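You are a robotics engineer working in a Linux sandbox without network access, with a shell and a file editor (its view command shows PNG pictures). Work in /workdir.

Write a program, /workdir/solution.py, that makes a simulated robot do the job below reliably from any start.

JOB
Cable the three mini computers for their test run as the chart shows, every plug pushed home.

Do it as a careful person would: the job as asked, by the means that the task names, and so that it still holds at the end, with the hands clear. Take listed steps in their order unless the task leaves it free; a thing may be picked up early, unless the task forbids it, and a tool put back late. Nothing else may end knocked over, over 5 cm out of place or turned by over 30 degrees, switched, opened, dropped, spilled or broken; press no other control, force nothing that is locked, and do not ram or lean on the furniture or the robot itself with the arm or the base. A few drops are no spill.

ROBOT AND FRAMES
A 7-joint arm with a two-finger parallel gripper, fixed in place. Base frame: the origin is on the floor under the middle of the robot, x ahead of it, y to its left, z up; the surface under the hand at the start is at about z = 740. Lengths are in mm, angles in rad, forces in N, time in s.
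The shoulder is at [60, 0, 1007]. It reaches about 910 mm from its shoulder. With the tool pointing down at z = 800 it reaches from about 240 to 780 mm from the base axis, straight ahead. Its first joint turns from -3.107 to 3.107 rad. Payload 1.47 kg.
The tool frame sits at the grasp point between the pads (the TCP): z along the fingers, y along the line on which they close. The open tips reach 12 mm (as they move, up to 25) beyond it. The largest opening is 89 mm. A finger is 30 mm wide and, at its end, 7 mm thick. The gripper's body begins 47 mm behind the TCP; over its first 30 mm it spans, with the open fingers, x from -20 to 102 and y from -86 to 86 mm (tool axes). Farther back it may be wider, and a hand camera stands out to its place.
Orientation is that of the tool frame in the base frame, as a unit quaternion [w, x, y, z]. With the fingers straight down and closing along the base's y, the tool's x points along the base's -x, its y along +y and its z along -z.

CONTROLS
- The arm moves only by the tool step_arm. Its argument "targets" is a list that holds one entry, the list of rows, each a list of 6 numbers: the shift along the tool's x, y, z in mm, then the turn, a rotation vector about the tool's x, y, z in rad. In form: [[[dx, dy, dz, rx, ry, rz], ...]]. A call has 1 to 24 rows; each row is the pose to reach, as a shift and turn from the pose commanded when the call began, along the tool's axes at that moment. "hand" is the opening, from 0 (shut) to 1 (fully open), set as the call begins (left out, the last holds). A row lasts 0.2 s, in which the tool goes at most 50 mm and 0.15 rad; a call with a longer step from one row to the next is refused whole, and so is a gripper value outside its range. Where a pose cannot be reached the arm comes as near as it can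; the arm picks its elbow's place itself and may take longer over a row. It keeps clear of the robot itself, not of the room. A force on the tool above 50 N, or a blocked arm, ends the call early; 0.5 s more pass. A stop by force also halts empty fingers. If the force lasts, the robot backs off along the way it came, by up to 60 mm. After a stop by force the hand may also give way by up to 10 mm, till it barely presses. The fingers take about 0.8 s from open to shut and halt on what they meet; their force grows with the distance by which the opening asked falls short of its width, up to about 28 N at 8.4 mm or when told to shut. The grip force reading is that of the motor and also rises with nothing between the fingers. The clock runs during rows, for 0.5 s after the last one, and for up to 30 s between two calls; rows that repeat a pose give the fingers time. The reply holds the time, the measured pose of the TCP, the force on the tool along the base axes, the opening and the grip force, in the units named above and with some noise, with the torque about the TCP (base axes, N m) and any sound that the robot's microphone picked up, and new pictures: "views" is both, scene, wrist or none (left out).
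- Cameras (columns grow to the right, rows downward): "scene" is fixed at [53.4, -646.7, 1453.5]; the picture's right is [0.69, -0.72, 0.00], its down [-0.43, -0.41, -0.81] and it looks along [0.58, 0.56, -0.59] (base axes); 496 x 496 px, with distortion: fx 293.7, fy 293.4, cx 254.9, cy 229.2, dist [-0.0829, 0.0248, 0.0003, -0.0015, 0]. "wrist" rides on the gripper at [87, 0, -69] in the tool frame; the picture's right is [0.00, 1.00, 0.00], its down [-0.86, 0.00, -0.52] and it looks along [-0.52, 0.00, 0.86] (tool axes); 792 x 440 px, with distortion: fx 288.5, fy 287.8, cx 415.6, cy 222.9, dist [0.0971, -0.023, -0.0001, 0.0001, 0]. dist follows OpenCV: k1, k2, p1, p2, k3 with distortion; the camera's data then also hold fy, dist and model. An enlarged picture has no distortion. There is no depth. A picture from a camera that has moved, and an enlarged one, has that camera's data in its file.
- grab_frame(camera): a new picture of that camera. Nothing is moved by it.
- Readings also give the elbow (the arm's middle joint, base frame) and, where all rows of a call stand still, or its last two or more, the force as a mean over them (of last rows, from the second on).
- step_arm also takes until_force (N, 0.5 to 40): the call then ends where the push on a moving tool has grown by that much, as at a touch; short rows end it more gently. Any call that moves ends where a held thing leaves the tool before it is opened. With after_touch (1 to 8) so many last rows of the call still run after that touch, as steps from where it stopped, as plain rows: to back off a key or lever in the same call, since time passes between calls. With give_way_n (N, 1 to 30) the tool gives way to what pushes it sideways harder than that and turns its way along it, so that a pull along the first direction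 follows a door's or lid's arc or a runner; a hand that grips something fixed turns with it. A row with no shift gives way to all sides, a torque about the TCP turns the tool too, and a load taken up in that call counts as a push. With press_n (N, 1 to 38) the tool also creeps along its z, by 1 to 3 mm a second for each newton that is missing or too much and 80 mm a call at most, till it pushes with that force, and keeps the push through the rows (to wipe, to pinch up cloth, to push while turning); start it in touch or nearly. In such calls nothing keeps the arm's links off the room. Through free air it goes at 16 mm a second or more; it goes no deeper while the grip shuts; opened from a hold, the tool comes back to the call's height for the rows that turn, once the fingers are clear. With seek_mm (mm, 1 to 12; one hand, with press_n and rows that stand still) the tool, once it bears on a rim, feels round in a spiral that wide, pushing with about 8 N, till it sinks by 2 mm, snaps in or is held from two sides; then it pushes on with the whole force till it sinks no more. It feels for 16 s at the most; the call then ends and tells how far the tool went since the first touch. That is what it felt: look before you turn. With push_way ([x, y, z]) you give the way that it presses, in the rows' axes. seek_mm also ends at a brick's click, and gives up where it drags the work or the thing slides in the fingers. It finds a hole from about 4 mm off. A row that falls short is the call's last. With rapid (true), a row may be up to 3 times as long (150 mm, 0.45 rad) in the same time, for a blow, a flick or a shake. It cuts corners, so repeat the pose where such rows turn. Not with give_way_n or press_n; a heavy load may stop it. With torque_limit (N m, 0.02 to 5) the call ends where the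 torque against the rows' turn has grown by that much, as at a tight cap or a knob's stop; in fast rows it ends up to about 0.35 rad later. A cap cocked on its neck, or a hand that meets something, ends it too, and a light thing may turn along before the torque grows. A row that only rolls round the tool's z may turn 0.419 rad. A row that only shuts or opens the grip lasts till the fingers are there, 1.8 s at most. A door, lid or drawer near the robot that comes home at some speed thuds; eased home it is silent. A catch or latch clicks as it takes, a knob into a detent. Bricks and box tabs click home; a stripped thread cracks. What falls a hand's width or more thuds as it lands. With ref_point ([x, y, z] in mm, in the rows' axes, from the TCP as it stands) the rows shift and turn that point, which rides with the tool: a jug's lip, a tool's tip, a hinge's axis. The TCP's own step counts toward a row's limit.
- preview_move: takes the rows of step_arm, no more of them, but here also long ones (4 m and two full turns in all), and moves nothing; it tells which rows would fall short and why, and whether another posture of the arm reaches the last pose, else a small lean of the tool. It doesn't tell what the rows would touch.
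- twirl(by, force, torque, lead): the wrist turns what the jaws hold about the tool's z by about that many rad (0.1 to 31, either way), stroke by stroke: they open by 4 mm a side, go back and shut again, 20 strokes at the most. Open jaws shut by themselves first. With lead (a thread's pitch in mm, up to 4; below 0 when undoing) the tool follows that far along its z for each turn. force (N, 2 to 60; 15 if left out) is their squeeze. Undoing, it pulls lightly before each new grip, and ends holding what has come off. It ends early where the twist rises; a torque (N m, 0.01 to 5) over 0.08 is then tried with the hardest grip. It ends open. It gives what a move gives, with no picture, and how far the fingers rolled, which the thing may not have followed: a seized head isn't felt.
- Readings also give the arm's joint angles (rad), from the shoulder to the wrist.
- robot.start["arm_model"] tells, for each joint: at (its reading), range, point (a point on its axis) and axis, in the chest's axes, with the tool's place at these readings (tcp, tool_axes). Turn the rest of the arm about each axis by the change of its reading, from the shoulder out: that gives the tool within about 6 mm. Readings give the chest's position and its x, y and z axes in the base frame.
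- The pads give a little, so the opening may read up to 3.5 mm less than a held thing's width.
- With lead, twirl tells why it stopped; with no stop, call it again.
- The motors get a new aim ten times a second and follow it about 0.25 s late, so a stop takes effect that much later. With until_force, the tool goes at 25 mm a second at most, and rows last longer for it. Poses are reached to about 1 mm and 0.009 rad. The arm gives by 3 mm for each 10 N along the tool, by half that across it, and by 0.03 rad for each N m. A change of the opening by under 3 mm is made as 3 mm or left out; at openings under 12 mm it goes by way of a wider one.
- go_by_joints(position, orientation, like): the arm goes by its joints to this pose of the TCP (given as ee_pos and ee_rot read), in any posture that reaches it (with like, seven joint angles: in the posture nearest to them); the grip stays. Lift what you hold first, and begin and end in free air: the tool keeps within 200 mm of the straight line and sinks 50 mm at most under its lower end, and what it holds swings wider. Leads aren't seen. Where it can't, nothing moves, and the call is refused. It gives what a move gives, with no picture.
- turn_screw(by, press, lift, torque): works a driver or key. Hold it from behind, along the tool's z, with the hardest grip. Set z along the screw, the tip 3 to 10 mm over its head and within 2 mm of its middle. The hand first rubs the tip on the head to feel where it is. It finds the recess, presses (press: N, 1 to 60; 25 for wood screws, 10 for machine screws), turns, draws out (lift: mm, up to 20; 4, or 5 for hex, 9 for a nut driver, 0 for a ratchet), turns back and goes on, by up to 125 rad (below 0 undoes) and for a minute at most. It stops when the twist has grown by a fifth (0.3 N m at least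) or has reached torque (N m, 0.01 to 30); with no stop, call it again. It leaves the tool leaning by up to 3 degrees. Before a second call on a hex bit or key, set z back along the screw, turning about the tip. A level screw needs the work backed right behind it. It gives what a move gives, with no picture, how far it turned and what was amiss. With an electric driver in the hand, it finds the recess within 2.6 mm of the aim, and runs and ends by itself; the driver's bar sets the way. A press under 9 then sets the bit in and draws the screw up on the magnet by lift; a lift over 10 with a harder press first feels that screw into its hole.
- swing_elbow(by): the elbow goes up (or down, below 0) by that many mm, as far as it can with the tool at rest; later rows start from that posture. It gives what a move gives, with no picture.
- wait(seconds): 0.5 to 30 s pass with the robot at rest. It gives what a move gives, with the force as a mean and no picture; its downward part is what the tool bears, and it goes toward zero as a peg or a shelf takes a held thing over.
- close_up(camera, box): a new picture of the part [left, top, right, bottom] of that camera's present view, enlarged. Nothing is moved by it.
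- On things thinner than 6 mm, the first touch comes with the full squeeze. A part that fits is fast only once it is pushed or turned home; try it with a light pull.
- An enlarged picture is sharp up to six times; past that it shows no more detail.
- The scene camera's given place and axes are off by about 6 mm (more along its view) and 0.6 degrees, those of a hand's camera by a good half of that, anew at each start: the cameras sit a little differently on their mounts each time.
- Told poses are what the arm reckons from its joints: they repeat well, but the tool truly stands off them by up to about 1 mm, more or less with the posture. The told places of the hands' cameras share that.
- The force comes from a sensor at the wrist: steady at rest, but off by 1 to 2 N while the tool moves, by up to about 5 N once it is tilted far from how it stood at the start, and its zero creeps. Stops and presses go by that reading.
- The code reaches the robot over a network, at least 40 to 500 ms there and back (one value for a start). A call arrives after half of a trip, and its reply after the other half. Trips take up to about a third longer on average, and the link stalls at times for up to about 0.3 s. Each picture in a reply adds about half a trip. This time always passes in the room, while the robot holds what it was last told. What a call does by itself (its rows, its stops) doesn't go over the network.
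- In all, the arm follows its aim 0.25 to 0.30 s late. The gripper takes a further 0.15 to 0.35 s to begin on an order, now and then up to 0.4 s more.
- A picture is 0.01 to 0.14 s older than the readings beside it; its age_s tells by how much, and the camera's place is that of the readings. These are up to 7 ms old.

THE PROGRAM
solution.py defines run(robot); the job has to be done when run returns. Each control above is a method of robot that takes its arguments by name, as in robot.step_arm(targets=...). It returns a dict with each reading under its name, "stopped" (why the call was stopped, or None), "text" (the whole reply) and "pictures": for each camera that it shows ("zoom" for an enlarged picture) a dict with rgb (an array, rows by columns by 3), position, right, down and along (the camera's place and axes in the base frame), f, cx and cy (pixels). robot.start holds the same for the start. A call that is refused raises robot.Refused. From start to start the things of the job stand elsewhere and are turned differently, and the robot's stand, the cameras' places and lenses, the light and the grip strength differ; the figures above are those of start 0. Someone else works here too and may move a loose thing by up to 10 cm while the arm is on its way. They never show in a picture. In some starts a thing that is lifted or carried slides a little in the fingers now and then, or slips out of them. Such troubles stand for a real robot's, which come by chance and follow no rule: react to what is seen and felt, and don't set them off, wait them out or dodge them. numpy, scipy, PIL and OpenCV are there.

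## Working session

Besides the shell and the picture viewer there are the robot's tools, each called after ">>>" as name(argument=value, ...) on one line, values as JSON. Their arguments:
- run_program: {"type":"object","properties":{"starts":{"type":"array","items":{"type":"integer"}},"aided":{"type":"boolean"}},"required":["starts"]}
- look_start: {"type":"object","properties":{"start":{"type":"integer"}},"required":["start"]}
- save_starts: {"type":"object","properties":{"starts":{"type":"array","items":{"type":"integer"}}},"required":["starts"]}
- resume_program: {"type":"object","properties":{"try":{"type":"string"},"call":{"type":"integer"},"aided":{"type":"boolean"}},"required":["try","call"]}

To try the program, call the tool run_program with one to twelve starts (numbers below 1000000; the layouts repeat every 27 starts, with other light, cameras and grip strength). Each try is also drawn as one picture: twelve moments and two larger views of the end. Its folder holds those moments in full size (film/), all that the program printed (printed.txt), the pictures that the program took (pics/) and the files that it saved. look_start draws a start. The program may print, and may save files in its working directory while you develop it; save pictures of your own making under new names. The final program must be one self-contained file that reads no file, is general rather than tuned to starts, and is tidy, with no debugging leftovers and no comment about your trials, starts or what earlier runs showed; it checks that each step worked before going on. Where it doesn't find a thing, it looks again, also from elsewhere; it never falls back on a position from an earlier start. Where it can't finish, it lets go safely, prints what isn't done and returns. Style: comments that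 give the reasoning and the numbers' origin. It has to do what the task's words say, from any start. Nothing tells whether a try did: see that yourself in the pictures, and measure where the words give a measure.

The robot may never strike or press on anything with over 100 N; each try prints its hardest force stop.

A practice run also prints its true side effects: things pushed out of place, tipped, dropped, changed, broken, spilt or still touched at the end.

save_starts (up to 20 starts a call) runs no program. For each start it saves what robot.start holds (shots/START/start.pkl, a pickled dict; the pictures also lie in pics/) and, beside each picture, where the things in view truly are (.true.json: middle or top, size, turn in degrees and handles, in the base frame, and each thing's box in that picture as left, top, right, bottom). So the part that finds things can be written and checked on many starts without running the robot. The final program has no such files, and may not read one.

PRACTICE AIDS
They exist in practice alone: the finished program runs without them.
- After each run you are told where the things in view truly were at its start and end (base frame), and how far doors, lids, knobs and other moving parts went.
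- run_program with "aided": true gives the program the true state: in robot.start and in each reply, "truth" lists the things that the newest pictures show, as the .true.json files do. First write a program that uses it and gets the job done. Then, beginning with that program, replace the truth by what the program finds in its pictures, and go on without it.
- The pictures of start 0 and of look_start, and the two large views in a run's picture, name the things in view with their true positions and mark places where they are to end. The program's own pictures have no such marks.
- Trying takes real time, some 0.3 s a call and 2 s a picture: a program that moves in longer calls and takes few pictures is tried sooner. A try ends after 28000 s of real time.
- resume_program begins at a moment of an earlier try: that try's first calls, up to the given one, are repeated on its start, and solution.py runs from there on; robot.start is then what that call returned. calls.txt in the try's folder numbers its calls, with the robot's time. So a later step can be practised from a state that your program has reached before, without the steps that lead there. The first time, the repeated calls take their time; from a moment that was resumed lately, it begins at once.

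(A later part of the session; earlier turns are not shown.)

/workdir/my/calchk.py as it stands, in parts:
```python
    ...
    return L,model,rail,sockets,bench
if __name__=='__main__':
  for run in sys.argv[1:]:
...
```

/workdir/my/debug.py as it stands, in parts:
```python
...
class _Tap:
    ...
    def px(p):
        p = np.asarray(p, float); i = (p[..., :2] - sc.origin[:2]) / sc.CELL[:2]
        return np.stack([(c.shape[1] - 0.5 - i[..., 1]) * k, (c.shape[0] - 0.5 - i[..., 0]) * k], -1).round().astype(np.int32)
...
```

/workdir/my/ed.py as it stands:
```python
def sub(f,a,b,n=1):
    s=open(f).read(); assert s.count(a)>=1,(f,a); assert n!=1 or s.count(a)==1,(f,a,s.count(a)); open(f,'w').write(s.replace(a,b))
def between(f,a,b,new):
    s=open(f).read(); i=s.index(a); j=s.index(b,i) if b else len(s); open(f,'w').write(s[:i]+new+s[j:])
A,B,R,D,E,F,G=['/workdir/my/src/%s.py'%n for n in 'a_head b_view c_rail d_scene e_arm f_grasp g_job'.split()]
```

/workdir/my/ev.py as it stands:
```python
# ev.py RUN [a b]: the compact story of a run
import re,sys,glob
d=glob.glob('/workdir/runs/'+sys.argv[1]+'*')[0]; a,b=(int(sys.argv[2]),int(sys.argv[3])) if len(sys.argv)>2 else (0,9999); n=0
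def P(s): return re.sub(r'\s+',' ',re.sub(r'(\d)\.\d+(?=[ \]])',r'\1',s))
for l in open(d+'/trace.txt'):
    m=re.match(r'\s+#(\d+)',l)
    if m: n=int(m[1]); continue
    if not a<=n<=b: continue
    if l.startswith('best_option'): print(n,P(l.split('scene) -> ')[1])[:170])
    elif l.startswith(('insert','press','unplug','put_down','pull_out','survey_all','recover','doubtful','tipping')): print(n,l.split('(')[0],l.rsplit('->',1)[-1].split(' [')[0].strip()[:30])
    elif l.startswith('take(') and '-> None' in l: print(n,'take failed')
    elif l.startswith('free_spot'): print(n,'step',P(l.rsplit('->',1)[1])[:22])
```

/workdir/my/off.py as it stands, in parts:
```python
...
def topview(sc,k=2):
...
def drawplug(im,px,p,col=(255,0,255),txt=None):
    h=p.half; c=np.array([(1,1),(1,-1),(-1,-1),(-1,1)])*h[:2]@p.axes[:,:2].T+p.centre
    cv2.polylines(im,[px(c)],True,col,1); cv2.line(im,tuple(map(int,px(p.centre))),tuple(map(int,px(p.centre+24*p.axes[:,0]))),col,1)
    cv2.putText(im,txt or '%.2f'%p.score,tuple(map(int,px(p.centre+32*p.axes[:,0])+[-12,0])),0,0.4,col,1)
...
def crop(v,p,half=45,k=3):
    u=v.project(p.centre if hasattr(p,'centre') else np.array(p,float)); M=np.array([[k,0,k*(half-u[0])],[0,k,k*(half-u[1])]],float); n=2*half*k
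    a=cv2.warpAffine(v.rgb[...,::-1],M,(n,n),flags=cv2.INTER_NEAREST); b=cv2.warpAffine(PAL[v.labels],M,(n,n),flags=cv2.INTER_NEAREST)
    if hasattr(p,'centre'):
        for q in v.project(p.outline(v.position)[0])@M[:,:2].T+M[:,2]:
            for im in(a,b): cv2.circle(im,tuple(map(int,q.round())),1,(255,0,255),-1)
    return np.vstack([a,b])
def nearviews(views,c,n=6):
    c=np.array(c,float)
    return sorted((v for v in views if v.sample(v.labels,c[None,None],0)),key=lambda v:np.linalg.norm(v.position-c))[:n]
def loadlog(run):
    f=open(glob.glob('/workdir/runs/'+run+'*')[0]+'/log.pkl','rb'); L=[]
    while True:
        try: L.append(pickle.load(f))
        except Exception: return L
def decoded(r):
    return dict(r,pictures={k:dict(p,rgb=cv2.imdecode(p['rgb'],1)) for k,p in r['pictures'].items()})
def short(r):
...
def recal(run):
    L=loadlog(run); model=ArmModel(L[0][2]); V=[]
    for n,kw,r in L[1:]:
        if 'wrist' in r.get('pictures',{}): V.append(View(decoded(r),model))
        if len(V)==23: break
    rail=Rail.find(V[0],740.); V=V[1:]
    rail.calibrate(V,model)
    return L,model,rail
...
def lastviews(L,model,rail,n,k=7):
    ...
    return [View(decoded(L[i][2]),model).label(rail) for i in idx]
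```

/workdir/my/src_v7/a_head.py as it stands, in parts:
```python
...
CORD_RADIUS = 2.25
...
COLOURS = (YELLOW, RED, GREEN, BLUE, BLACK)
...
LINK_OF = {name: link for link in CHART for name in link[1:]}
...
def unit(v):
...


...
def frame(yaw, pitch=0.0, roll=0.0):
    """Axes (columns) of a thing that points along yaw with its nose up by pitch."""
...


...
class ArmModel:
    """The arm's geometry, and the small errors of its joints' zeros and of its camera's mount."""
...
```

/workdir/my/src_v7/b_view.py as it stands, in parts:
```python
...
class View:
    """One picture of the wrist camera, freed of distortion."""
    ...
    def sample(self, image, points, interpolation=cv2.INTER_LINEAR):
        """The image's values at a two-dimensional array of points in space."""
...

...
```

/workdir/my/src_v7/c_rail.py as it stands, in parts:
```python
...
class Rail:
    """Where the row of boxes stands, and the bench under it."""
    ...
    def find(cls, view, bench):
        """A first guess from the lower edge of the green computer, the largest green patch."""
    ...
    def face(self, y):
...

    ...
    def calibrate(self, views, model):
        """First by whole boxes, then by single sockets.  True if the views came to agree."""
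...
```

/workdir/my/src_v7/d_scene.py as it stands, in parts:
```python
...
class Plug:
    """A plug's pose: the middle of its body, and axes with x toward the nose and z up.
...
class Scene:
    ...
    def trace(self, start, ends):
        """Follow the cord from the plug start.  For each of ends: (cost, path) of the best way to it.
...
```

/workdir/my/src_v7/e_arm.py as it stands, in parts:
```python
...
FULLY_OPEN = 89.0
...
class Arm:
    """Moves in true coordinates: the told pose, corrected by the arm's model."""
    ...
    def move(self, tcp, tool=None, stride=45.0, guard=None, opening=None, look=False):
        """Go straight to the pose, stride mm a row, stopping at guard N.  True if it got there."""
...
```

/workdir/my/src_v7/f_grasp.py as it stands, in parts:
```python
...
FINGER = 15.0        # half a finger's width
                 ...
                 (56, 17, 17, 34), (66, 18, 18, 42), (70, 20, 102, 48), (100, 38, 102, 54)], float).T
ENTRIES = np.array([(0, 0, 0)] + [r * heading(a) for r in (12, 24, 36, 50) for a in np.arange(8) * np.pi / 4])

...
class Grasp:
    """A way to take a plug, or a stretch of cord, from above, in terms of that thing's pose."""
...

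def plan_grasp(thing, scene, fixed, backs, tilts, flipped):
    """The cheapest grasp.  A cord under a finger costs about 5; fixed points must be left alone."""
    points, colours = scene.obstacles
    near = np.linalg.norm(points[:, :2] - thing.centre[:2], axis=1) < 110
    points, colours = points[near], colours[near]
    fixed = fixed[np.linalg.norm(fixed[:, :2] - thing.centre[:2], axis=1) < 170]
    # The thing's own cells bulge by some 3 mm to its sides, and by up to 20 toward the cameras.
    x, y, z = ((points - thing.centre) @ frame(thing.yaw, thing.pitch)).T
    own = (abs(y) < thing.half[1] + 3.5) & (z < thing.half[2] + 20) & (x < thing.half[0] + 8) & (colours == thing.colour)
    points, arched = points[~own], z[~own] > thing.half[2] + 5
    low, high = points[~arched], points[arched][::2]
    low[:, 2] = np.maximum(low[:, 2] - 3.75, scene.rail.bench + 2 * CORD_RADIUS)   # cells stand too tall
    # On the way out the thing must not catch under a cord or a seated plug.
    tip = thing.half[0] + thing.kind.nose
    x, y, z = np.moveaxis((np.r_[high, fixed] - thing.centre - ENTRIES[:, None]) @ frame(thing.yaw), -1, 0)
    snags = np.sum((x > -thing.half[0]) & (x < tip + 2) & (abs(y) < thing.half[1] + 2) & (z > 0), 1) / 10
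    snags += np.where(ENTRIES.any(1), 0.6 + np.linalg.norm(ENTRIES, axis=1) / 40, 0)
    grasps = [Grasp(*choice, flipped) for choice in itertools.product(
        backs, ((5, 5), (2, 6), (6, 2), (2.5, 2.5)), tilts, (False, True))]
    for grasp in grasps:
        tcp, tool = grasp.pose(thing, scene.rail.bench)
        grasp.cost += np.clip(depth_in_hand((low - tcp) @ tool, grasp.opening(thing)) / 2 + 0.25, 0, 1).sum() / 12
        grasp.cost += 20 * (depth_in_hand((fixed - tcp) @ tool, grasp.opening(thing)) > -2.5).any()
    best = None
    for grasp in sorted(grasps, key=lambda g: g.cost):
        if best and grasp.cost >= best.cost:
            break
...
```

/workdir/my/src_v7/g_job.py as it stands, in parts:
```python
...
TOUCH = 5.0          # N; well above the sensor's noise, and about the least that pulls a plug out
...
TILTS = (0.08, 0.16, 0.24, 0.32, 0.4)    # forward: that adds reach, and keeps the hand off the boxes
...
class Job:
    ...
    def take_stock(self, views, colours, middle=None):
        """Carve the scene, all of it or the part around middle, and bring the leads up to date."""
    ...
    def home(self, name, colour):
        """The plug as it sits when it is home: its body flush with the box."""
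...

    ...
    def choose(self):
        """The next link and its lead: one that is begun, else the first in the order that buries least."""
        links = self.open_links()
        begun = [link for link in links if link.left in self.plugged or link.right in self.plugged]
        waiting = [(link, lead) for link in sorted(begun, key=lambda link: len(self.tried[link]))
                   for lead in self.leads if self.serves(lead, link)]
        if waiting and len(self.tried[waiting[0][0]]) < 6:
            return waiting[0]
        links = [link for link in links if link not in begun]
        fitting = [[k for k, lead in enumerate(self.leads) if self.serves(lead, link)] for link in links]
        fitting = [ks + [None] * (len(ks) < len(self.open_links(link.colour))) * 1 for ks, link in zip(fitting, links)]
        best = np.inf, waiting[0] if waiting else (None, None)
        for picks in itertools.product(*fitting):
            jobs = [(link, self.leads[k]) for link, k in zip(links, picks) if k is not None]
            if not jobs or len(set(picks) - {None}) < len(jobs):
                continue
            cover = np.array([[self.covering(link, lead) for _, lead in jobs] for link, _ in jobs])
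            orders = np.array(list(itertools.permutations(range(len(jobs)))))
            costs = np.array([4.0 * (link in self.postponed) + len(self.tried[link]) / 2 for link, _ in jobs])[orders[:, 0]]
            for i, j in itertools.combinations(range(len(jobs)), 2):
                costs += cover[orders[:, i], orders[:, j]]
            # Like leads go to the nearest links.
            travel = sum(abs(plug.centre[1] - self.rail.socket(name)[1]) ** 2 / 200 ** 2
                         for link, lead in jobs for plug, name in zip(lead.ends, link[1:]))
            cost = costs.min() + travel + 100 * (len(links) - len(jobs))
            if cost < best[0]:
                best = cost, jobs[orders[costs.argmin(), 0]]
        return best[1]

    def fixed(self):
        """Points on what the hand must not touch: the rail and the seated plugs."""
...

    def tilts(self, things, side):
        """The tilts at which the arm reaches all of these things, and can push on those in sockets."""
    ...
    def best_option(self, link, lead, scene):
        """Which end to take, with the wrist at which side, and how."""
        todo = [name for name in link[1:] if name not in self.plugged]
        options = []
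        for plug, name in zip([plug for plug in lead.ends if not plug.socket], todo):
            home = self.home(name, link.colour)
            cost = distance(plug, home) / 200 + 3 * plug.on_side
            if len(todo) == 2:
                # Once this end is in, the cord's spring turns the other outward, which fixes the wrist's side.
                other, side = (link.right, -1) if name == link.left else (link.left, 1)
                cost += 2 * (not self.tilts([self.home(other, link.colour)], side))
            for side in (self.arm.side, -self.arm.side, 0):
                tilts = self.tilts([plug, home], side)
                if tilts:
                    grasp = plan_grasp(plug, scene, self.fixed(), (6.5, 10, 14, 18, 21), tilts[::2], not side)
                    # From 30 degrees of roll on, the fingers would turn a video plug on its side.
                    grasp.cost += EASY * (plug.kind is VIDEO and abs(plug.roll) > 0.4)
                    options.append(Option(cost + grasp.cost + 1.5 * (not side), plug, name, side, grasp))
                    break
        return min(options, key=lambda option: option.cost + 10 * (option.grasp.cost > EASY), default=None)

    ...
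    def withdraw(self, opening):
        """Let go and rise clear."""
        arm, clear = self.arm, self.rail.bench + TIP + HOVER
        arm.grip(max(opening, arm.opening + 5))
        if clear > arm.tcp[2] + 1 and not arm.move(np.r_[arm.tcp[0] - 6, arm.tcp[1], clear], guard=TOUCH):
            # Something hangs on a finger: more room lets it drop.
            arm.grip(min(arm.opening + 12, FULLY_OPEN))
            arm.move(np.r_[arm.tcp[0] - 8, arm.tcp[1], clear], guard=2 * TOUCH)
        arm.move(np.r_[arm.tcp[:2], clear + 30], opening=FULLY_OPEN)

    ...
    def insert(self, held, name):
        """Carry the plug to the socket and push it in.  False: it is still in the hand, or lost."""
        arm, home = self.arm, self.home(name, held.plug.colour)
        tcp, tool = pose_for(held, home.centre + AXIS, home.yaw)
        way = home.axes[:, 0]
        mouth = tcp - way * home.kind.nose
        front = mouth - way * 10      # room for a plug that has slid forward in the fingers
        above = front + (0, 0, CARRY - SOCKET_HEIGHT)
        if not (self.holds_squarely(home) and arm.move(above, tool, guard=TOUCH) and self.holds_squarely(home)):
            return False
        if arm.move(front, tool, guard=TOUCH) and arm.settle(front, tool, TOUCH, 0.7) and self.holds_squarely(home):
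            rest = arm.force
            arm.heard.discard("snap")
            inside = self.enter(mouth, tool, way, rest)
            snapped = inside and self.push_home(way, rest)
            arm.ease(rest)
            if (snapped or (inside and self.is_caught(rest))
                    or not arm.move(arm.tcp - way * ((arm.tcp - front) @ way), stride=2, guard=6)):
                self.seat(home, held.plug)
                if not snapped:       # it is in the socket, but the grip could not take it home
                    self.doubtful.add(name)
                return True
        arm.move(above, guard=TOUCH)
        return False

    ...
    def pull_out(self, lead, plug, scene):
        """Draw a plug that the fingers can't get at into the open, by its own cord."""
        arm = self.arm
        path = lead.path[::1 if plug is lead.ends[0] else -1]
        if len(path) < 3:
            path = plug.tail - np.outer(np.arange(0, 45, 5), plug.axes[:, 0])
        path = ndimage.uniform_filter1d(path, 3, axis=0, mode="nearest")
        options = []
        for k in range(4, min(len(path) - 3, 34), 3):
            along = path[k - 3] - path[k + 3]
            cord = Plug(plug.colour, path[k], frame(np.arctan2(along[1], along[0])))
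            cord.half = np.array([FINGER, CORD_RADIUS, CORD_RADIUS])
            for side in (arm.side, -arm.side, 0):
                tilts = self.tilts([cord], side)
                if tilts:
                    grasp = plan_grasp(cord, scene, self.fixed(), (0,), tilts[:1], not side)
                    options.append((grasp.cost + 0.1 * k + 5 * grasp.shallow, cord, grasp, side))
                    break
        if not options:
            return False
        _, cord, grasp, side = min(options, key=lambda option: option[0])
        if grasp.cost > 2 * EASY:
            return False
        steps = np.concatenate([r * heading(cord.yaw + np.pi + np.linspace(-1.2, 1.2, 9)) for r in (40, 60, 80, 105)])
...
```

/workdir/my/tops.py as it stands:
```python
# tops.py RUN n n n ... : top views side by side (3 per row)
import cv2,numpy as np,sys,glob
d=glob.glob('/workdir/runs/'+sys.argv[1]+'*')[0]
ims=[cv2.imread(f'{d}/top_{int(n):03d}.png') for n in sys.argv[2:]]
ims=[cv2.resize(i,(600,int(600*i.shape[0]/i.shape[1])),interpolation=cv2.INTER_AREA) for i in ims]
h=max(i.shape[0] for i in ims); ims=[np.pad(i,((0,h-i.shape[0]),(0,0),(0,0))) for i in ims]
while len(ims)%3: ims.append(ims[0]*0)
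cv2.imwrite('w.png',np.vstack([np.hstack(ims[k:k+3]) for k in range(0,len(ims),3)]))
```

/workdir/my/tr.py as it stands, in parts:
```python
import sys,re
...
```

View /workdir/my/w.png

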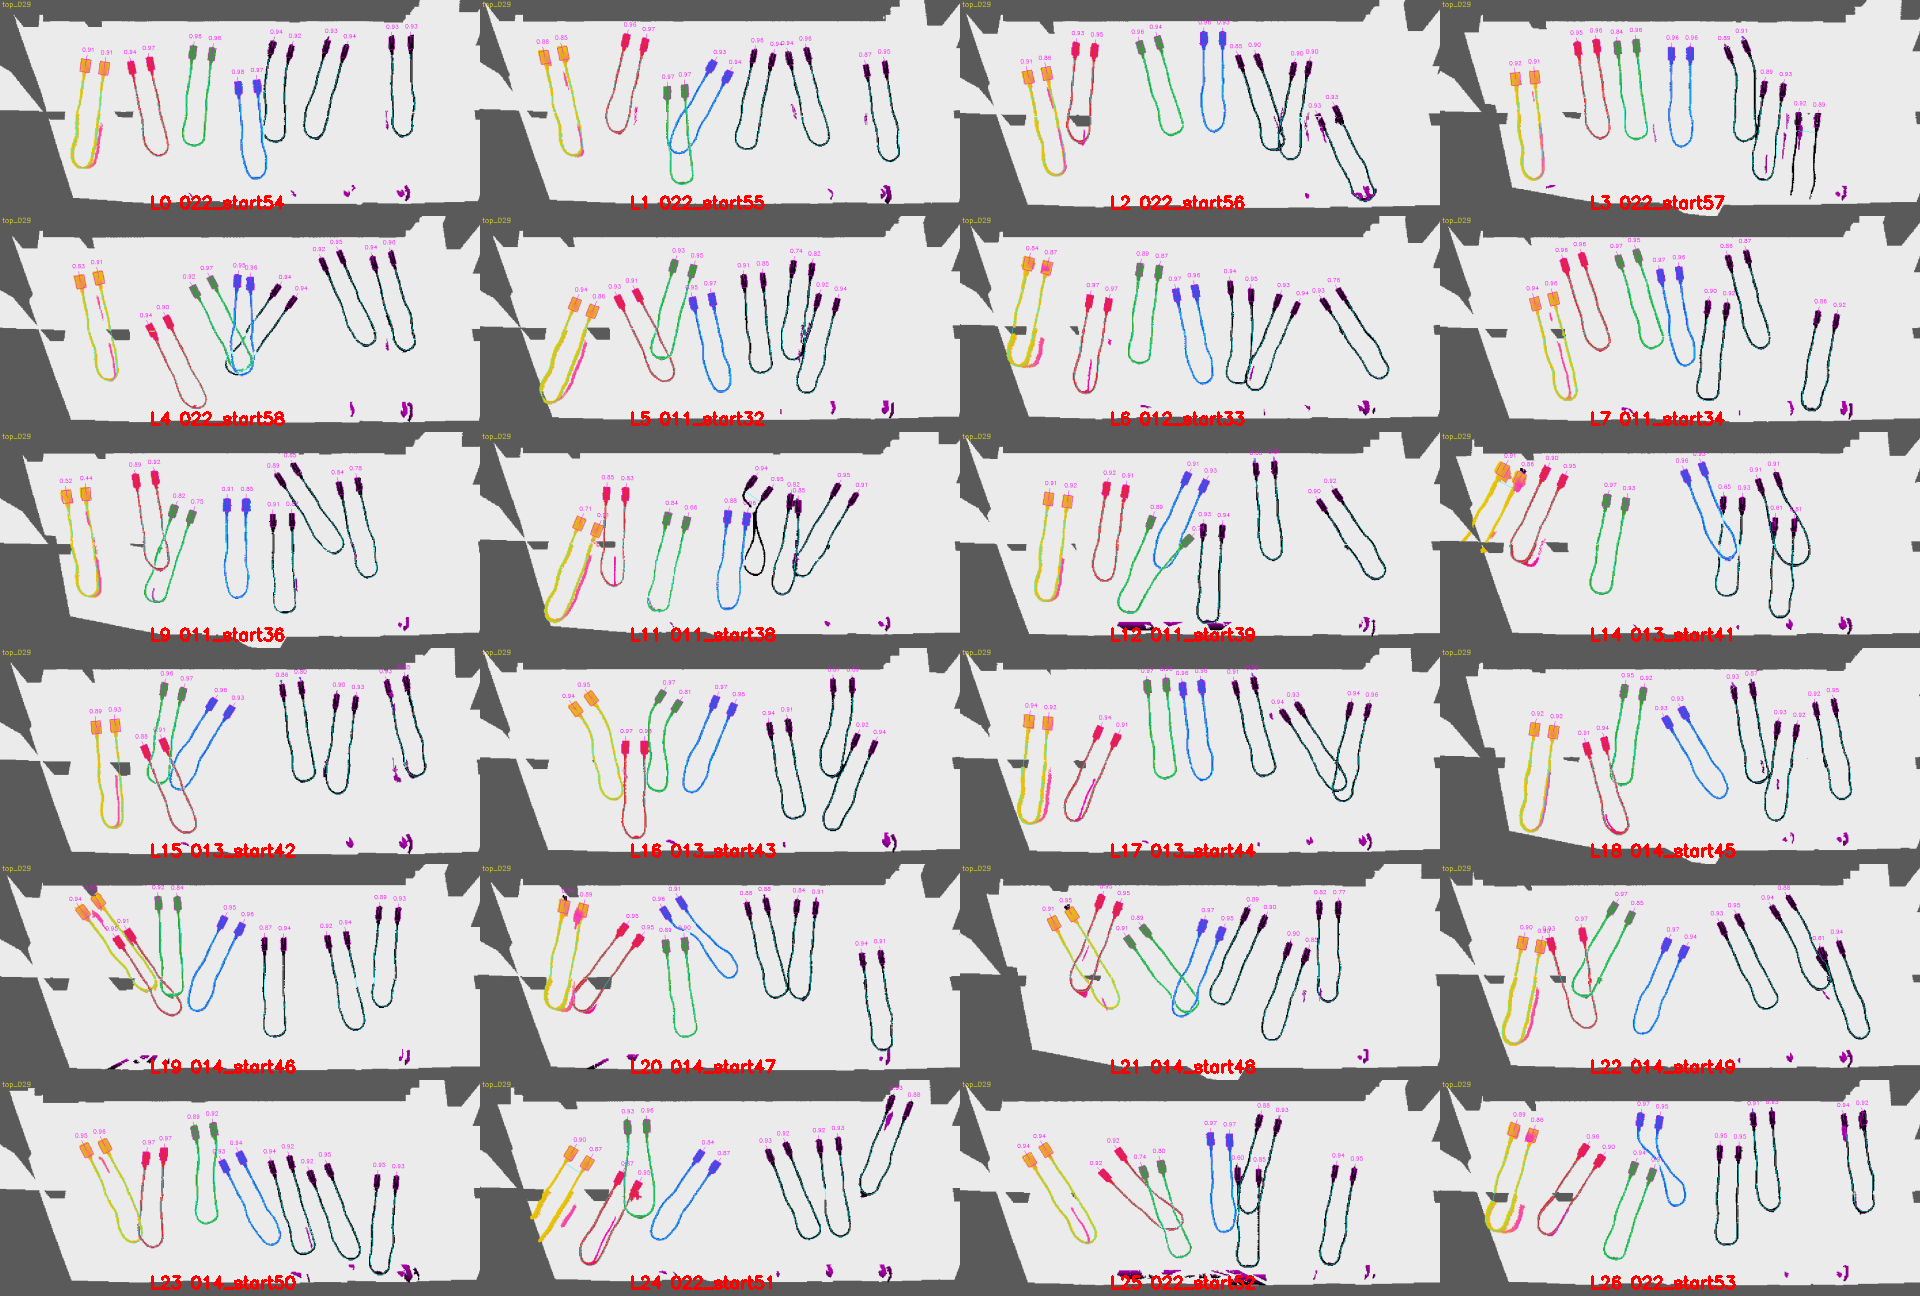

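```bash
cd /workdir/my; cat > t14.py <<'E'
from off import *
class J(Job):
    def __init__(s,rail):
        s.rail=rail; s.plugged={}; s.leads=[]; s.postponed=set(); s.tried=defaultdict(list)
def first(run):
    fn='cache_%s.pkl'%run
    L=loadlog(run); model=ArmModel(L[0][2]); V=[]
    for n,kw,r in L[1:]:
        if 'wrist' in r.get('pictures',{}): V.append(View(decoded(r),model))
        if len(V)==23: break
    rail=Rail.find(V[0],740.); V=V[1:]; rail.calibrate(V,model)
    j=J(rail); sc,_=j.take_stock(V[5:11]+V[16:22],COLOURS); return j,sc
if __name__=='__main__':
  rows=[]
  for run in sys.argv[1:]:
    j,sc=first(run); tiles=[]
    for a,b in itertools.combinations(j.leads,2):
        fine=lambda p: np.concatenate([np.linspace(u,v,5,endpoint=False) for u,v in zip(p[:-1],p[1:])])
        A,B=fine(a.path),fine(b.path); d,i=cKDTree(B[:,:2]).query(A[:,:2])
        ks=[k for k in range(len(d)) if d[k]<1.0 and d[k]==d[max(k-10,0):k+10].min()]
        for k in ks:
            p=np.r_[(A[k,:2]+B[i[k],:2])/2,j.rail.bench+6]
            lab=[int(v.sample(v.labels,p[None,None],0)[0,0]) for v in sc.views]
            print(run,a.colour,b.colour,p.round(),'z',A[k,2].round(),B[i[k],2].round(),'votes',lab.count(a.colour),lab.count(b.colour))
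        if ks:
            p=np.r_[A[ks].mean(0)[:2],745]; v=nearviews(sc.views,p)[0]; tiles.append(crop(v,p,50,3)[:300])
    rows+=tiles
  while len(rows)%6: rows.append(rows[0]*0)
  cv2.imwrite('w.png',np.vstack([np.hstack(rows[k:k+6]) for k in range(0,len(rows),6)]))
E
python t14.py 022_start58 022_start55 011_start32 011_start36 013_start41 013_start42 013_start44 014_start46 014_start48 014_start49 022_start51 022_start52
```

```text
022_start58 4 5 [328. -21. 746.] z 747.0 747.0 votes 0 4
022_start58 4 5 [428. -18. 746.] z 744.0 747.0 votes 0 6
022_start58 4 6 [357.  -3. 746.] z 750.0 746.0 votes 2 0
022_start58 4 6 [328. -43. 746.] z 750.0 746.0 votes 2 0
022_start58 4 6 [340. -54. 746.] z 750.0 746.0 votes 4 0
022_start58 4 6 [392. -38. 746.] z 750.0 746.0 votes 5 0
022_start58 5 6 [369. -14. 746.] z 746.0 746.0 votes 2 0
022_start58 5 6 [321. -25. 746.] z 747.0 746.0 votes 4 0
022_start58 5 6 [354. -62. 746.] z 744.0 746.0 votes 2 0
022_start58 5 6 [428. -58. 746.] z 747.0 743.0 votes 8 0
022_start55 4 5 [342. 134. 746.] z 746.0 742.0 votes 4 0
022_start55 4 5 [427. 142. 746.] z 746.0 742.0 votes 7 0
011_start32 3 4 [358.  80. 746.] z 744.0 747.0 votes 0 4
011_start32 3 4 [411. 108. 746.] z 747.0 744.0 votes 4 0
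011_start32 6 6 [ 377. -221.  746.] z 743.0 743.0 votes 3 3
011_start36 3 4 [366.  58. 747.] z 747.0 744.0 votes 3 0
011_start36 3 4 [437.  36. 747.] z 744.0 747.0 votes 0 4
013_start41 5 6 [ 446. -121.  746.] z 746.0 743.0 votes 4 0
013_start41 5 6 [ 528. -126.  746.] z 742.0 745.0 votes 2 1
013_start41 6 6 [ 467. -242.  746.] z 748.0 745.0 votes 4 4
013_start41 6 6 [ 422. -282.  746.] z 745.0 743.0 votes 4 4
013_start42 3 4 [464. 167. 746.] z 745.0 744.0 votes 4 0
013_start42 3 4 [417. 150. 746.] z 745.0 744.0 votes 3 0
013_start42 3 4 [472. 122. 746.] z 747.0 744.0 votes 5 0
013_start42 3 5 [406.  93. 746.] z 747.0 747.0 votes 4 0
013_start42 3 5 [455. 115. 746.] z 747.0 744.0 votes 3 0
013_start44 6 6 [ 459. -335.  746.] z 742.0 743.0 votes 3 3
013_start44 6 6 [ 407. -323.  746.] z 745.0 743.0 votes 4 4
014_start46 2 3 [339. 118. 746.] z 746.0 745.0 votes 0 3
014_start46 3 4 [329.  62. 746.] z 742.0 749.0 votes 0 4
014_start46 3 4 [361.  93. 746.] z 744.0 743.0 votes 2 0
014_start48 2 3 [450. 143. 746.] z 744.0 746.0 votes 0 4
014_start48 2 3 [400. 109. 746.] z 743.0 746.0 votes 0 2
014_start48 2 3 [460.  89. 746.] z 743.0 746.0 votes 0 3
014_start48 2 3 [506. 118. 746.] z 746.0 743.0 votes 4 0
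014_start48 4 5 [366. -72. 746.] z 745.0 746.0 votes 0 4
014_start48 4 5 [ 341. -109.  746.] z 746.0 743.0 votes 4 0
014_start48 4 5 [ 376. -126.  746.] z 743.0 746.0 votes 0 4
014_start48 4 5 [419. -93. 746.] z 746.0 743.0 votes 6 0
014_start49 3 4 [433. 163. 746.] z 744.0 747.0 votes 0 3
014_start49 3 4 [517. 175. 746.] z 747.0 744.0 votes 5 0
014_start49 6 6 [ 494. -355.  746.] z 746.0 746.0 votes 6 6
014_start49 6 6 [ 467. -364.  746.] z 744.0 743.0 votes 4 4
022_start51 3 4 [438. 177. 746.] z 746.0 749.0 votes 0 2
022_start52 3 4 [291.  99. 746.] z 743.0 746.0 votes 0 4
022_start52 3 4 [297.  62. 746.] z 745.0 746.0 votes 0 4
022_start52 3 4 [338.  78. 746.] z 746.0 743.0 votes 4 0
022_start52 3 4 [377. 129. 746.] z 743.0 746.0 votes 0 7
022_start52 6 6 [371. -67. 746.] z 743.0 746.0 votes 6 6
022_start52 6 6 [338. -67. 746.] z 743.0 746.0 votes 4 4
022_start52 6 6 [ 348. -112.  746.] z 743.0 746.0 votes 3 3
```

View /workdir/my/w.png

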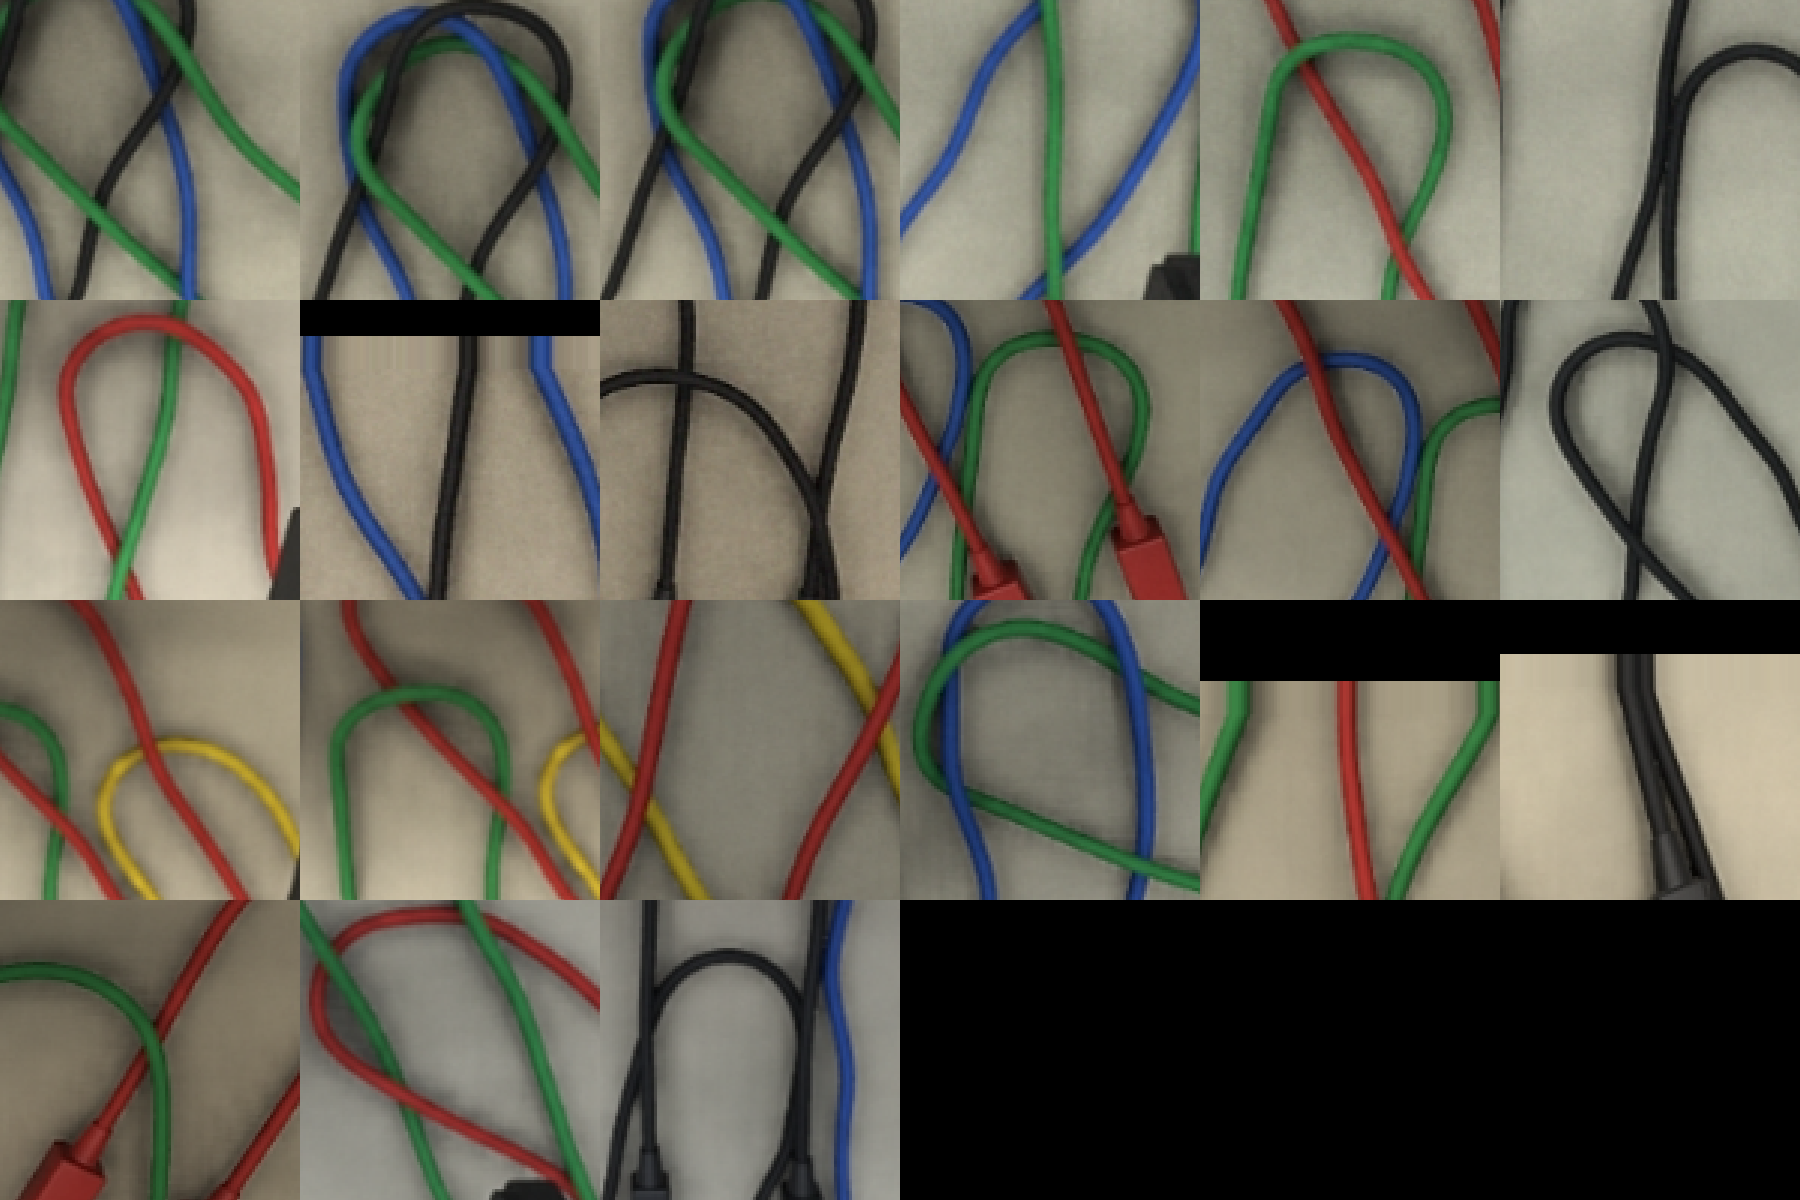

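```bash
cd /workdir/my; python tr.py 022_start58 345 396 all | grep -v 'hand: 1.0\|^choose\|^free\|^take_st\|^best\|^pull' | cut -c1-200; python tops.py 022_start58 345 360 381; python ev.py 022_start52 130 560 | grep -v 'insert True'
```

```text
option  (24.84, <black [ 605.9 -316.9  746. ] y-15 p0 r0 s0.66 >, GREEN 12V, 1, <grasp c23.6 b6 (6, 2) t0.40  e[-35.  35.]>)
#347 952s {hand: (0.16)} [540.6, -262.1, 846.4] F [0.2, 1.2, -1.4] op 14.8 j -0.115 2.782
#348 956s {u: 5.0} [546.1, -263.1, 781.4] F [0.1, 1.2, -1.2] op 14.8 j -0.18 2.742
#349 958s {u: 5.0} [546.4, -299.4, 781.0] F [0.4, 2.2, -1.2] op 14.4 j -0.246 2.677
#350 961s {u: 4} [546.9, -300.3, 770.4] F [-0.1, 2.0, 0.7] op 14.8 j -0.25 2.669  @ 8: FORCE
#351 962s {hand: 0.0} [546.7, -300.1, 769.2] F [-0.9, 0.9, -0.4] op 0.0 j -0.251 2.669
#352 964s {hand: (0.16)} [546.8, -300.1, 770.3] F [0.8, 2.5, -0.7] op 14.8 j -0.251 2.665
#353 968s {u: 5.0} [540.7, -300.9, 844.1] F [0.4, 1.1, -1.3] op 14.8 j -0.206 2.709
take(<black [ 548.8 -301.1  743.3] y-18 p-0 r0 s0.00 >, <grasp c1.7 b0 (5, 5) t0.08  e[ 0. 36.]>) -> None
option  (24.10, <black [ 610.2 -314.5  746. ] y-9 p0 r0 s0.69 >, GREEN 12V, 1, <grasp c22.9 b6 (5, 5) t0.40  e[-35.  35.]>)
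#362 992s {hand: (0.16)} [532.4, -279.1, 847.0] F [0.6, 1.1, -1.2] op 14.8 j -0.227 2.653
#363 996s {u: 5.0} [537.7, -280.8, 780.8] F [0.1, 0.9, -1.1] op 14.8 j -0.262 2.583
#364 998s {u: 5.0} [562.7, -305.8, 781.5] F [-2.4, 2.6, -0.9] op 14.8 j -0.295 2.574
#365 1001s {u: 4} [564.1, -306.7, 770.2] F [-0.9, 2.1, 0.9] op 14.8 j -0.298 2.567  @ 8: FORCE
#366 1003s {hand: 0.0} [563.1, -307.2, 768.8] F [-2.1, 0.8, -0.7] op 0.0 j -0.3 2.566
#367 1004s {hand: (0.16)} [564.4, -306.2, 769.8] F [-0.4, 2.5, -0.5] op 14.8 j -0.293 2.574
#368 1009s {u: 5.0} [558.1, -306.9, 844.8] F [0.5, 1.1, -1.6] op 14.8 j -0.257 2.608
take(<black [ 566.  -307.3  742.3] y-11 p-0 r0 s0.00 >, <grasp c1.7 b0 (5, 5) t0.08  e[-25.  25.]>) -> None
option  (25.43, <black [ 609.4 -293.8  746. ] y17 p0 r-0 s0.89 >, GREEN 12V, 1, <grasp c24.3 b6 (6, 2) t0.40  e[-50.   0.]>)
option  (25.20, <black [ 608.3 -293.8  746. ] y17 p-0 r-0 s0.84 >, GREEN 12V, 1, <grasp c24.1 b10 (6, 2) t0.40  e[-50.   0.]>)
#383 1050s {hand: (0.16)} [518.5, -287.6, 846.0] F [0.4, 1.1, -1.4] op 14.8 j -0.264 2.122
#384 1054s {u: 5.0} [523.4, -286.7, 781.9] F [0.4, 1.2, -1.4] op 14.8 j -0.318 2.086
#385 1057s {u: 5.0} [549.0, -311.6, 781.4] F [0.5, 1.5, -1.3] op 14.8 j -0.351 2.07
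#386 1059s {u: 4} [550.7, -311.3, 766.1] F [0.5, 1.6, -0.8] op 14.8 j -0.354 2.063
#387 1061s {hand: 0.0} [550.5, -311.4, 766.3] F [-0.1, 1.1, -1.4] op 3.9 j -0.349 2.072
#388 1062s {u: 5.0} [550.6, -311.2, 772.0] F [0.1, 1.1, -1.5] op 3.9 j -0.346 2.075
#389 1065s {u: 5.0} [525.3, -286.7, 772.7] F [0.4, 1.4, -1.5] op 3.9 j -0.309 2.079
take(<black [ 552.  -311.7  742.3] y15 p0 r0 s0.00 >, <grasp c1.7 b0 (5, 5) t0.08  e[-25.  25.]>) -> ([ 0.2  0.  24.4], 0.08, False)
#390 1066s {u: 5.0} [524.8, -286.5, 780.2] F [0.4, 1.2, -1.6] op 3.9 j -0.304 2.084
#391 1070s {u: 5.0} [449.3, -259.8, 780.9] F [0.5, 1.0, -1.6] op 3.9 j -0.283 2.04
#392 1072s {hand: 0.18} [449.3, -259.7, 780.7] F [0.5, 1.0, -1.4] op 16.0 j -0.281 2.04
#393 1076s {u: 5.0} [446.2, -259.9, 838.2] F [4.0, 1.9, -2.3] op 16.0 j -0.246 2.124  @ 2: FORCE
#394 1077s {hand: 0.31} [446.2, -260.0, 838.4] F [5.6, 1.8, -2.3] op 27.7 j -0.248 2.122
#395 1079s {u: 10.0} [442.6, -257.8, 844.8] F [13.3, 3.1, -4.5] op 27.7 j -0.246 2.128
143 press_again None
149 (0.94, <green [433 114. 746] y-69 p0 r-0 s0 >, GREEN NET, -1, <grasp c0 b6 (5, 5) t0 e[0. 0.]>) [0.0s] 
175 (1.40, <blue [488 -4 746] y3 p0 r-0 s0 >, NETWORK 3, -1, <grasp c0 b6 (5, 5) t0 e[0. 0.]>) [0.1s] 
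202 (1.38, <blue [492 -14 746] y-62 p0 r-0 s0 >, BLUE NET, -1, <grasp c0 b6 (5, 5) t0 e[0. 0.]>) [0.0s] 
231 (2.15, <yellow [442 394 745] y32 p0 r0 s0 >, MONITOR VIDEO, -1, <grasp c1 b6 (5, 5) t0 e[17. 17.]>) [0.1s] 
259 (4.14, <yellow [544. 337 745] y-1 p0 r-0 s0 >, GREEN VIDEO, -1, <grasp c2 b10 (5, 5) t0 e[0. 0.]>) [0.1s] 
287 (0.60, <black [ 518 -152 745] y-14 p0 r-0 s0 >, HUB A, 1, <grasp c0 b6 (5, 5) t0 e[0. 0.]>) [0.1s] 
310 (22.75, <black [ 559 -113 745] y2 p-0 r0 s0 >, RED 12V, 1, <grasp c21 b6 (5, 5) t0 e[-25. -25.]>) [0.1s] 
310 step  [-56 -19. 0. ] [0.0s]
320 pull_out True
326 (1.28, <black [ 518 -115 745] y15 p0 r0 s0 >, RED 12V, 1, <grasp c0 b6 (5, 5) t0 e[0. 0.]>) [0.0s] 
363 (4.39, <black [453 -26 745] y15 p0 r0 s0 >, GREEN 12V, 1, <grasp c1 b14 (5, 5) t0 e[0. 0.]>) [0.1s] 
388 (4.80, <black [483 -55 745] y27 p-0 r0 s0 >, HUB B, 1, <grasp c3 b6 (5, 5) t0 shallow e[-25. -25.]>) [0.1s] 
397 take failed
403 (3.13, <black [ 534 -106 745] y-26 p-0 r-0 s0 >, HUB B, 1, <grasp c2 b6 (2, 6) t0 e[-8. -8.]>) [0.1s] 
453 press_again None
459 (0.99, <black [ 409 -320 745] y-10 p0 r-0 s0 >, HUB C, 1, <grasp c0 b6 (5, 5) t0 e[0. 0.]>) [0.1s] 
483 (9.58, <black [ 544 -225 745] y12 p0 r-0 s0 >, BLUE 12V, 1, <grasp c9 b21 (6, 2) t0 e[-35. -35.]>) [0.1s] 
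483 step  [-98 -37 0. ] [0.0s] 
493 pull_out True
499 (1.02, <black [ 413 -222 745] y63 p0 r0 s0 >, BLUE 12V, 1, <grasp c0 b6 (5, 5) t0 e[0. 0.]>) [0.0s] 
535 doubtful {'GREEN VIDEO'}
 doubtful {'GREEN VIDEO'}
553 press_again None
```

View /workdir/my/w.png

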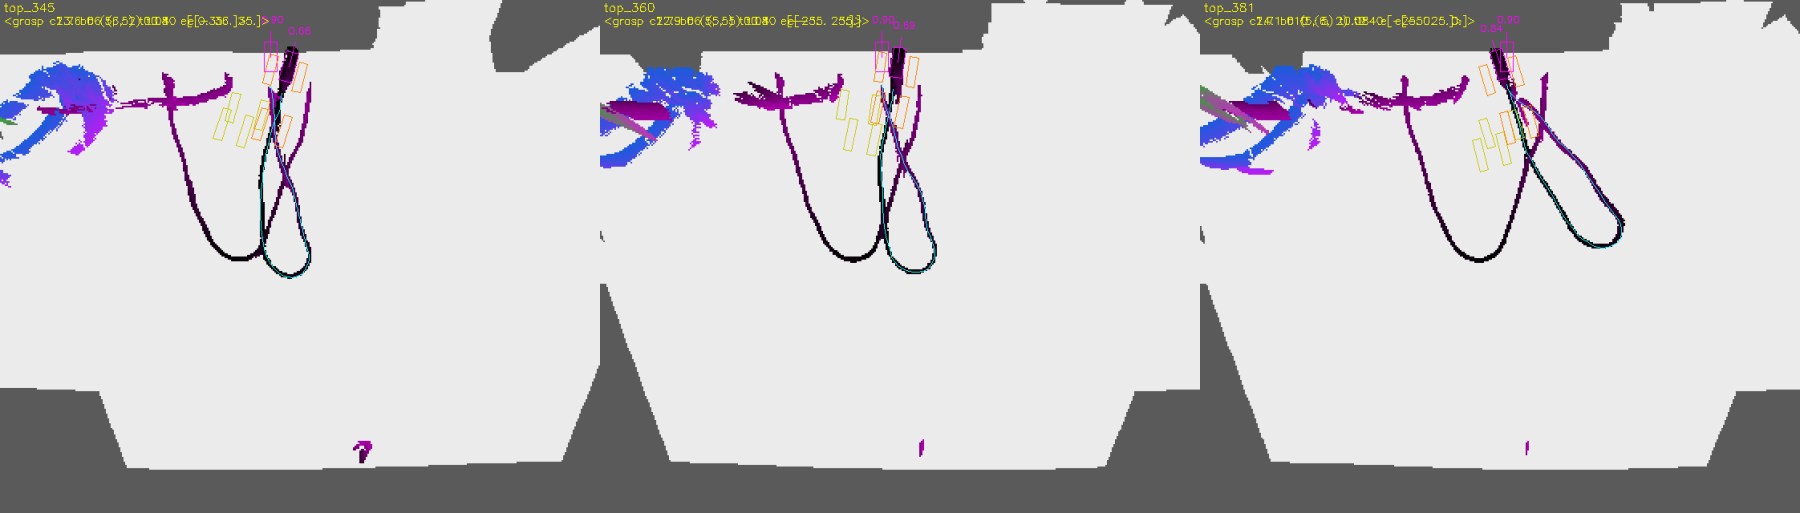

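```bash
cd /workdir/my; python - <<'E'
from ed import *
between(G,"        if clear > arm.tcp[2] + 1 and not arm.move(","        arm.move(np.r_[arm.tcp[:2], clear + 30]","""        rest = arm.force
        for _ in range(3):
            if clear < arm.tcp[2] + 1 or arm.move(np.r_[arm.tcp[0] - 6, arm.tcp[1], clear], guard=TOUCH):
                break
            # A cord hangs on a finger; it drops once it is slack.
            slack = 30 * unit(arm.force - rest) * (1, 1, 0)
            slack[0] = min(slack[0], max(self.rail.face(arm.tcp[1]) - 70 - arm.tcp[0], 0))
            arm.move(arm.tcp + slack, guard=TOUCH, opening=min(arm.opening + 6, FULLY_OPEN))
""")
sub(G,"4.0 * (link in self.postponed)","0.6 * (link in self.postponed)")
sub(F,"def plan_grasp(thing, scene, fixed, backs, tilts, flipped):","def plan_grasp(thing, scene, fixed, backs, gaps, tilts, flipped):")
sub(F,"""    grasps = [Grasp(*choice, flipped) for choice in itertools.product(
        backs, ((5, 5), (2, 6), (6, 2), (2.5, 2.5)), tilts, (False, True))]""","""    grasps = [Grasp(*choice, flipped) for choice in itertools.product(backs, gaps, tilts, (False, True))]""")
sub(F,"ENTRIES = ","""BACKS = (6.5, 10, 14, 18, 21)      # grasps from just behind a plug's middle to its rear end
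GAPS = ((5, 5), (2, 6), (6, 2), (2.5, 2.5))
CORD_GAPS = ((10, 10), (10, 5), (5, 10)) + GAPS      # a cord may shift as the fingers come
ENTRIES = """)
sub(G,"(6.5, 10, 14, 18, 21), tilts[::2]","BACKS, GAPS, tilts[::2]")
sub(G,"(0,), tilts[:1], not side)","(0,), CORD_GAPS, tilts[::3], not side)")
sub(G,"""            path = plug.tail - np.outer(np.arange(0, 45, 5), plug.axes[:, 0])
""","""            path = scene.trace(plug, [None])[0][1]
""")
sub(G,"range(4, min(len(path) - 3, 34), 3)","range(3, min(len(path) - 3, 40), 3)")
E
cat > t15.py <<'E'
# t15.py RUN call colour : options of pull_out offline
from t14 import *
run,n,col=sys.argv[1],int(sys.argv[2]),int(sys.argv[3])
L,model,rail=recal(run); j=J(rail); j.arm=Arm.__new__(Arm); j.arm.model=model; j.arm.side=-1
import re
cnt=0
for l in open(glob.glob('/workdir/runs/'+run+'*')[0]+'/trace.txt'):
    m=re.match(r'\s+#(\d+)',l)
    if m: cnt=int(m[1])
    m=re.match(r'insert\(.*, ([A-Z 0-9]+)\) -> True',l)
    if m and cnt<n: j.plugged[m[1]]=j.home(m[1],LINK_OF[m[1]].colour)
V=lastviews(L,model,rail,n,6); y=np.mean([v.position[1] for v in V])
sc,found=j.take_stock(V,[col],y); im,px=topview(sc,3)
for lead in found:
  for plug in lead.ends:
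    if plug.socket: continue
    drawplug(im,px,plug)
    g=plan_grasp(plug,sc,j.fixed(),BACKS,GAPS,TILTS[::2],False); print('plug',plug.centre,round(g.cost,1))
    path=lead.path[::1 if plug is lead.ends[0] else -1]
    if len(path)<3: c,path=sc.trace(plug,[None])[0]; print('open trace',c,len(path))
    cv2.polylines(im,[px(path)],False,(255,255,0),1)
    path=ndimage.uniform_filter1d(path,3,axis=0,mode='nearest'); t=time.time()
    for k in range(3,min(len(path)-3,40),3):
        along=path[k-3]-path[k+3]; cord=Plug(col,path[k],frame(np.arctan2(along[1],along[0]))); cord.half=np.array([FINGER,CORD_RADIUS,CORD_RADIUS])
        g=plan_grasp(cord,sc,j.fixed(),(0,),CORD_GAPS,TILTS[::3],False); print('  ',k,path[k].round(),round(g.cost,1),g.gaps,g.tilt,g.shallow,g.entry.round())
    print(time.time()-t)
cv2.imwrite('w.png',im[:600])
E
python t15.py 022_start58 527 5; python t15.py 022_start58 565 5
```

```text
plug [597.22 -98.43 746.51] 30.0
open trace -3.020400014901162 24
   3 [575. -64. 747.] 21.4 (10, 10) 0.08 False [-50.   0.   0.]
   6 [567. -51. 747.] 5.9 (5, 10) 0.32 True [-50.   0.   0.]
   9 [558. -39. 747.] 3.7 (10, 10) 0.32 False [-50.   0.   0.]
   12 [550. -27. 747.] 2.8 (10, 5) 0.32 False [-50.   0.   0.]
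   15 [544. -13. 747.] 3.0 (6, 2) 0.08 False [-50.   0.   0.]
   18 [540.   1. 747.] 1.4 (10, 10) 0.32 False [-50.   0.   0.]
0.44222021102905273
plug [ 572.55 -136.76  746.51] 2.1
open trace -3.4156668504476526 48
   3 [ 549. -104.  747.] 0.8 (10, 10) 0.08 False [-35.  35.   0.]
   6 [541. -92. 747.] 0.5 (10, 10) 0.08 False [-36.   0.   0.]
   9 [535. -78. 747.] -0.0 (10, 10) 0.08 False [-8.  8.  0.]
   12 [530. -64. 747.] -0.2 (10, 10) 0.08 False [0. 0. 0.]
   15 [526. -49. 747.] -0.1 (10, 10) 0.08 False [-8. -8.  0.]
   18 [527. -35. 747.] 1.2 (5, 10) 0.08 False [-17. -17.   0.]
   21 [530. -21. 750.] 22.6 (10, 10) 0.08 True [-24.   0.   0.]
   24 [542. -17. 749.] 23.5 (10, 10) 0.08 True [-50.   0.   0.]
   27 [552. -28. 747.] 24.4 (10, 10) 0.08 True [-50.   0.   0.]
   30 [558. -41. 747.] 24.9 (10, 10) 0.08 True [-50.   0.   0.]
   33 [567. -54. 747.] 23.4 (10, 5) 0.08 True [-50.   0.   0.]
   36 [576. -66. 747.] 41.0 (10, 10) 0.08 False [-50.   0.   0.]
   39 [584. -78. 748.] 44.3 (10, 10) 0.08 True [24.  0.  0.]
0.8401732444763184
plug [597.51 -98.34 746.51] 42.2
open trace -2.3449334773778925 25
   3 [575. -64. 749.] 31.5 (2, 6) 0.32 True [-50.   0.   0.]
   6 [565. -54. 750.] 5.6 (5, 10) 0.32 True [-50.   0.   0.]
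   9 [556. -42. 750.] 3.6 (5, 10) 0.08 True [-50.   0.   0.]
   12 [549. -28. 750.] 2.4 (10, 10) 0.32 False [-50.   0.   0.]
   15 [543. -15. 749.] 1.8 (10, 10) 0.08 False [-50.   0.   0.]
   18 [539.  -1. 747.] 1.0 (10, 10) 0.08 False [-50.   0.   0.]
   21 [539.  14. 747.] 1.3 (10, 10) 0.08 False [-50.   0.   0.]
0.5325708389282227
```

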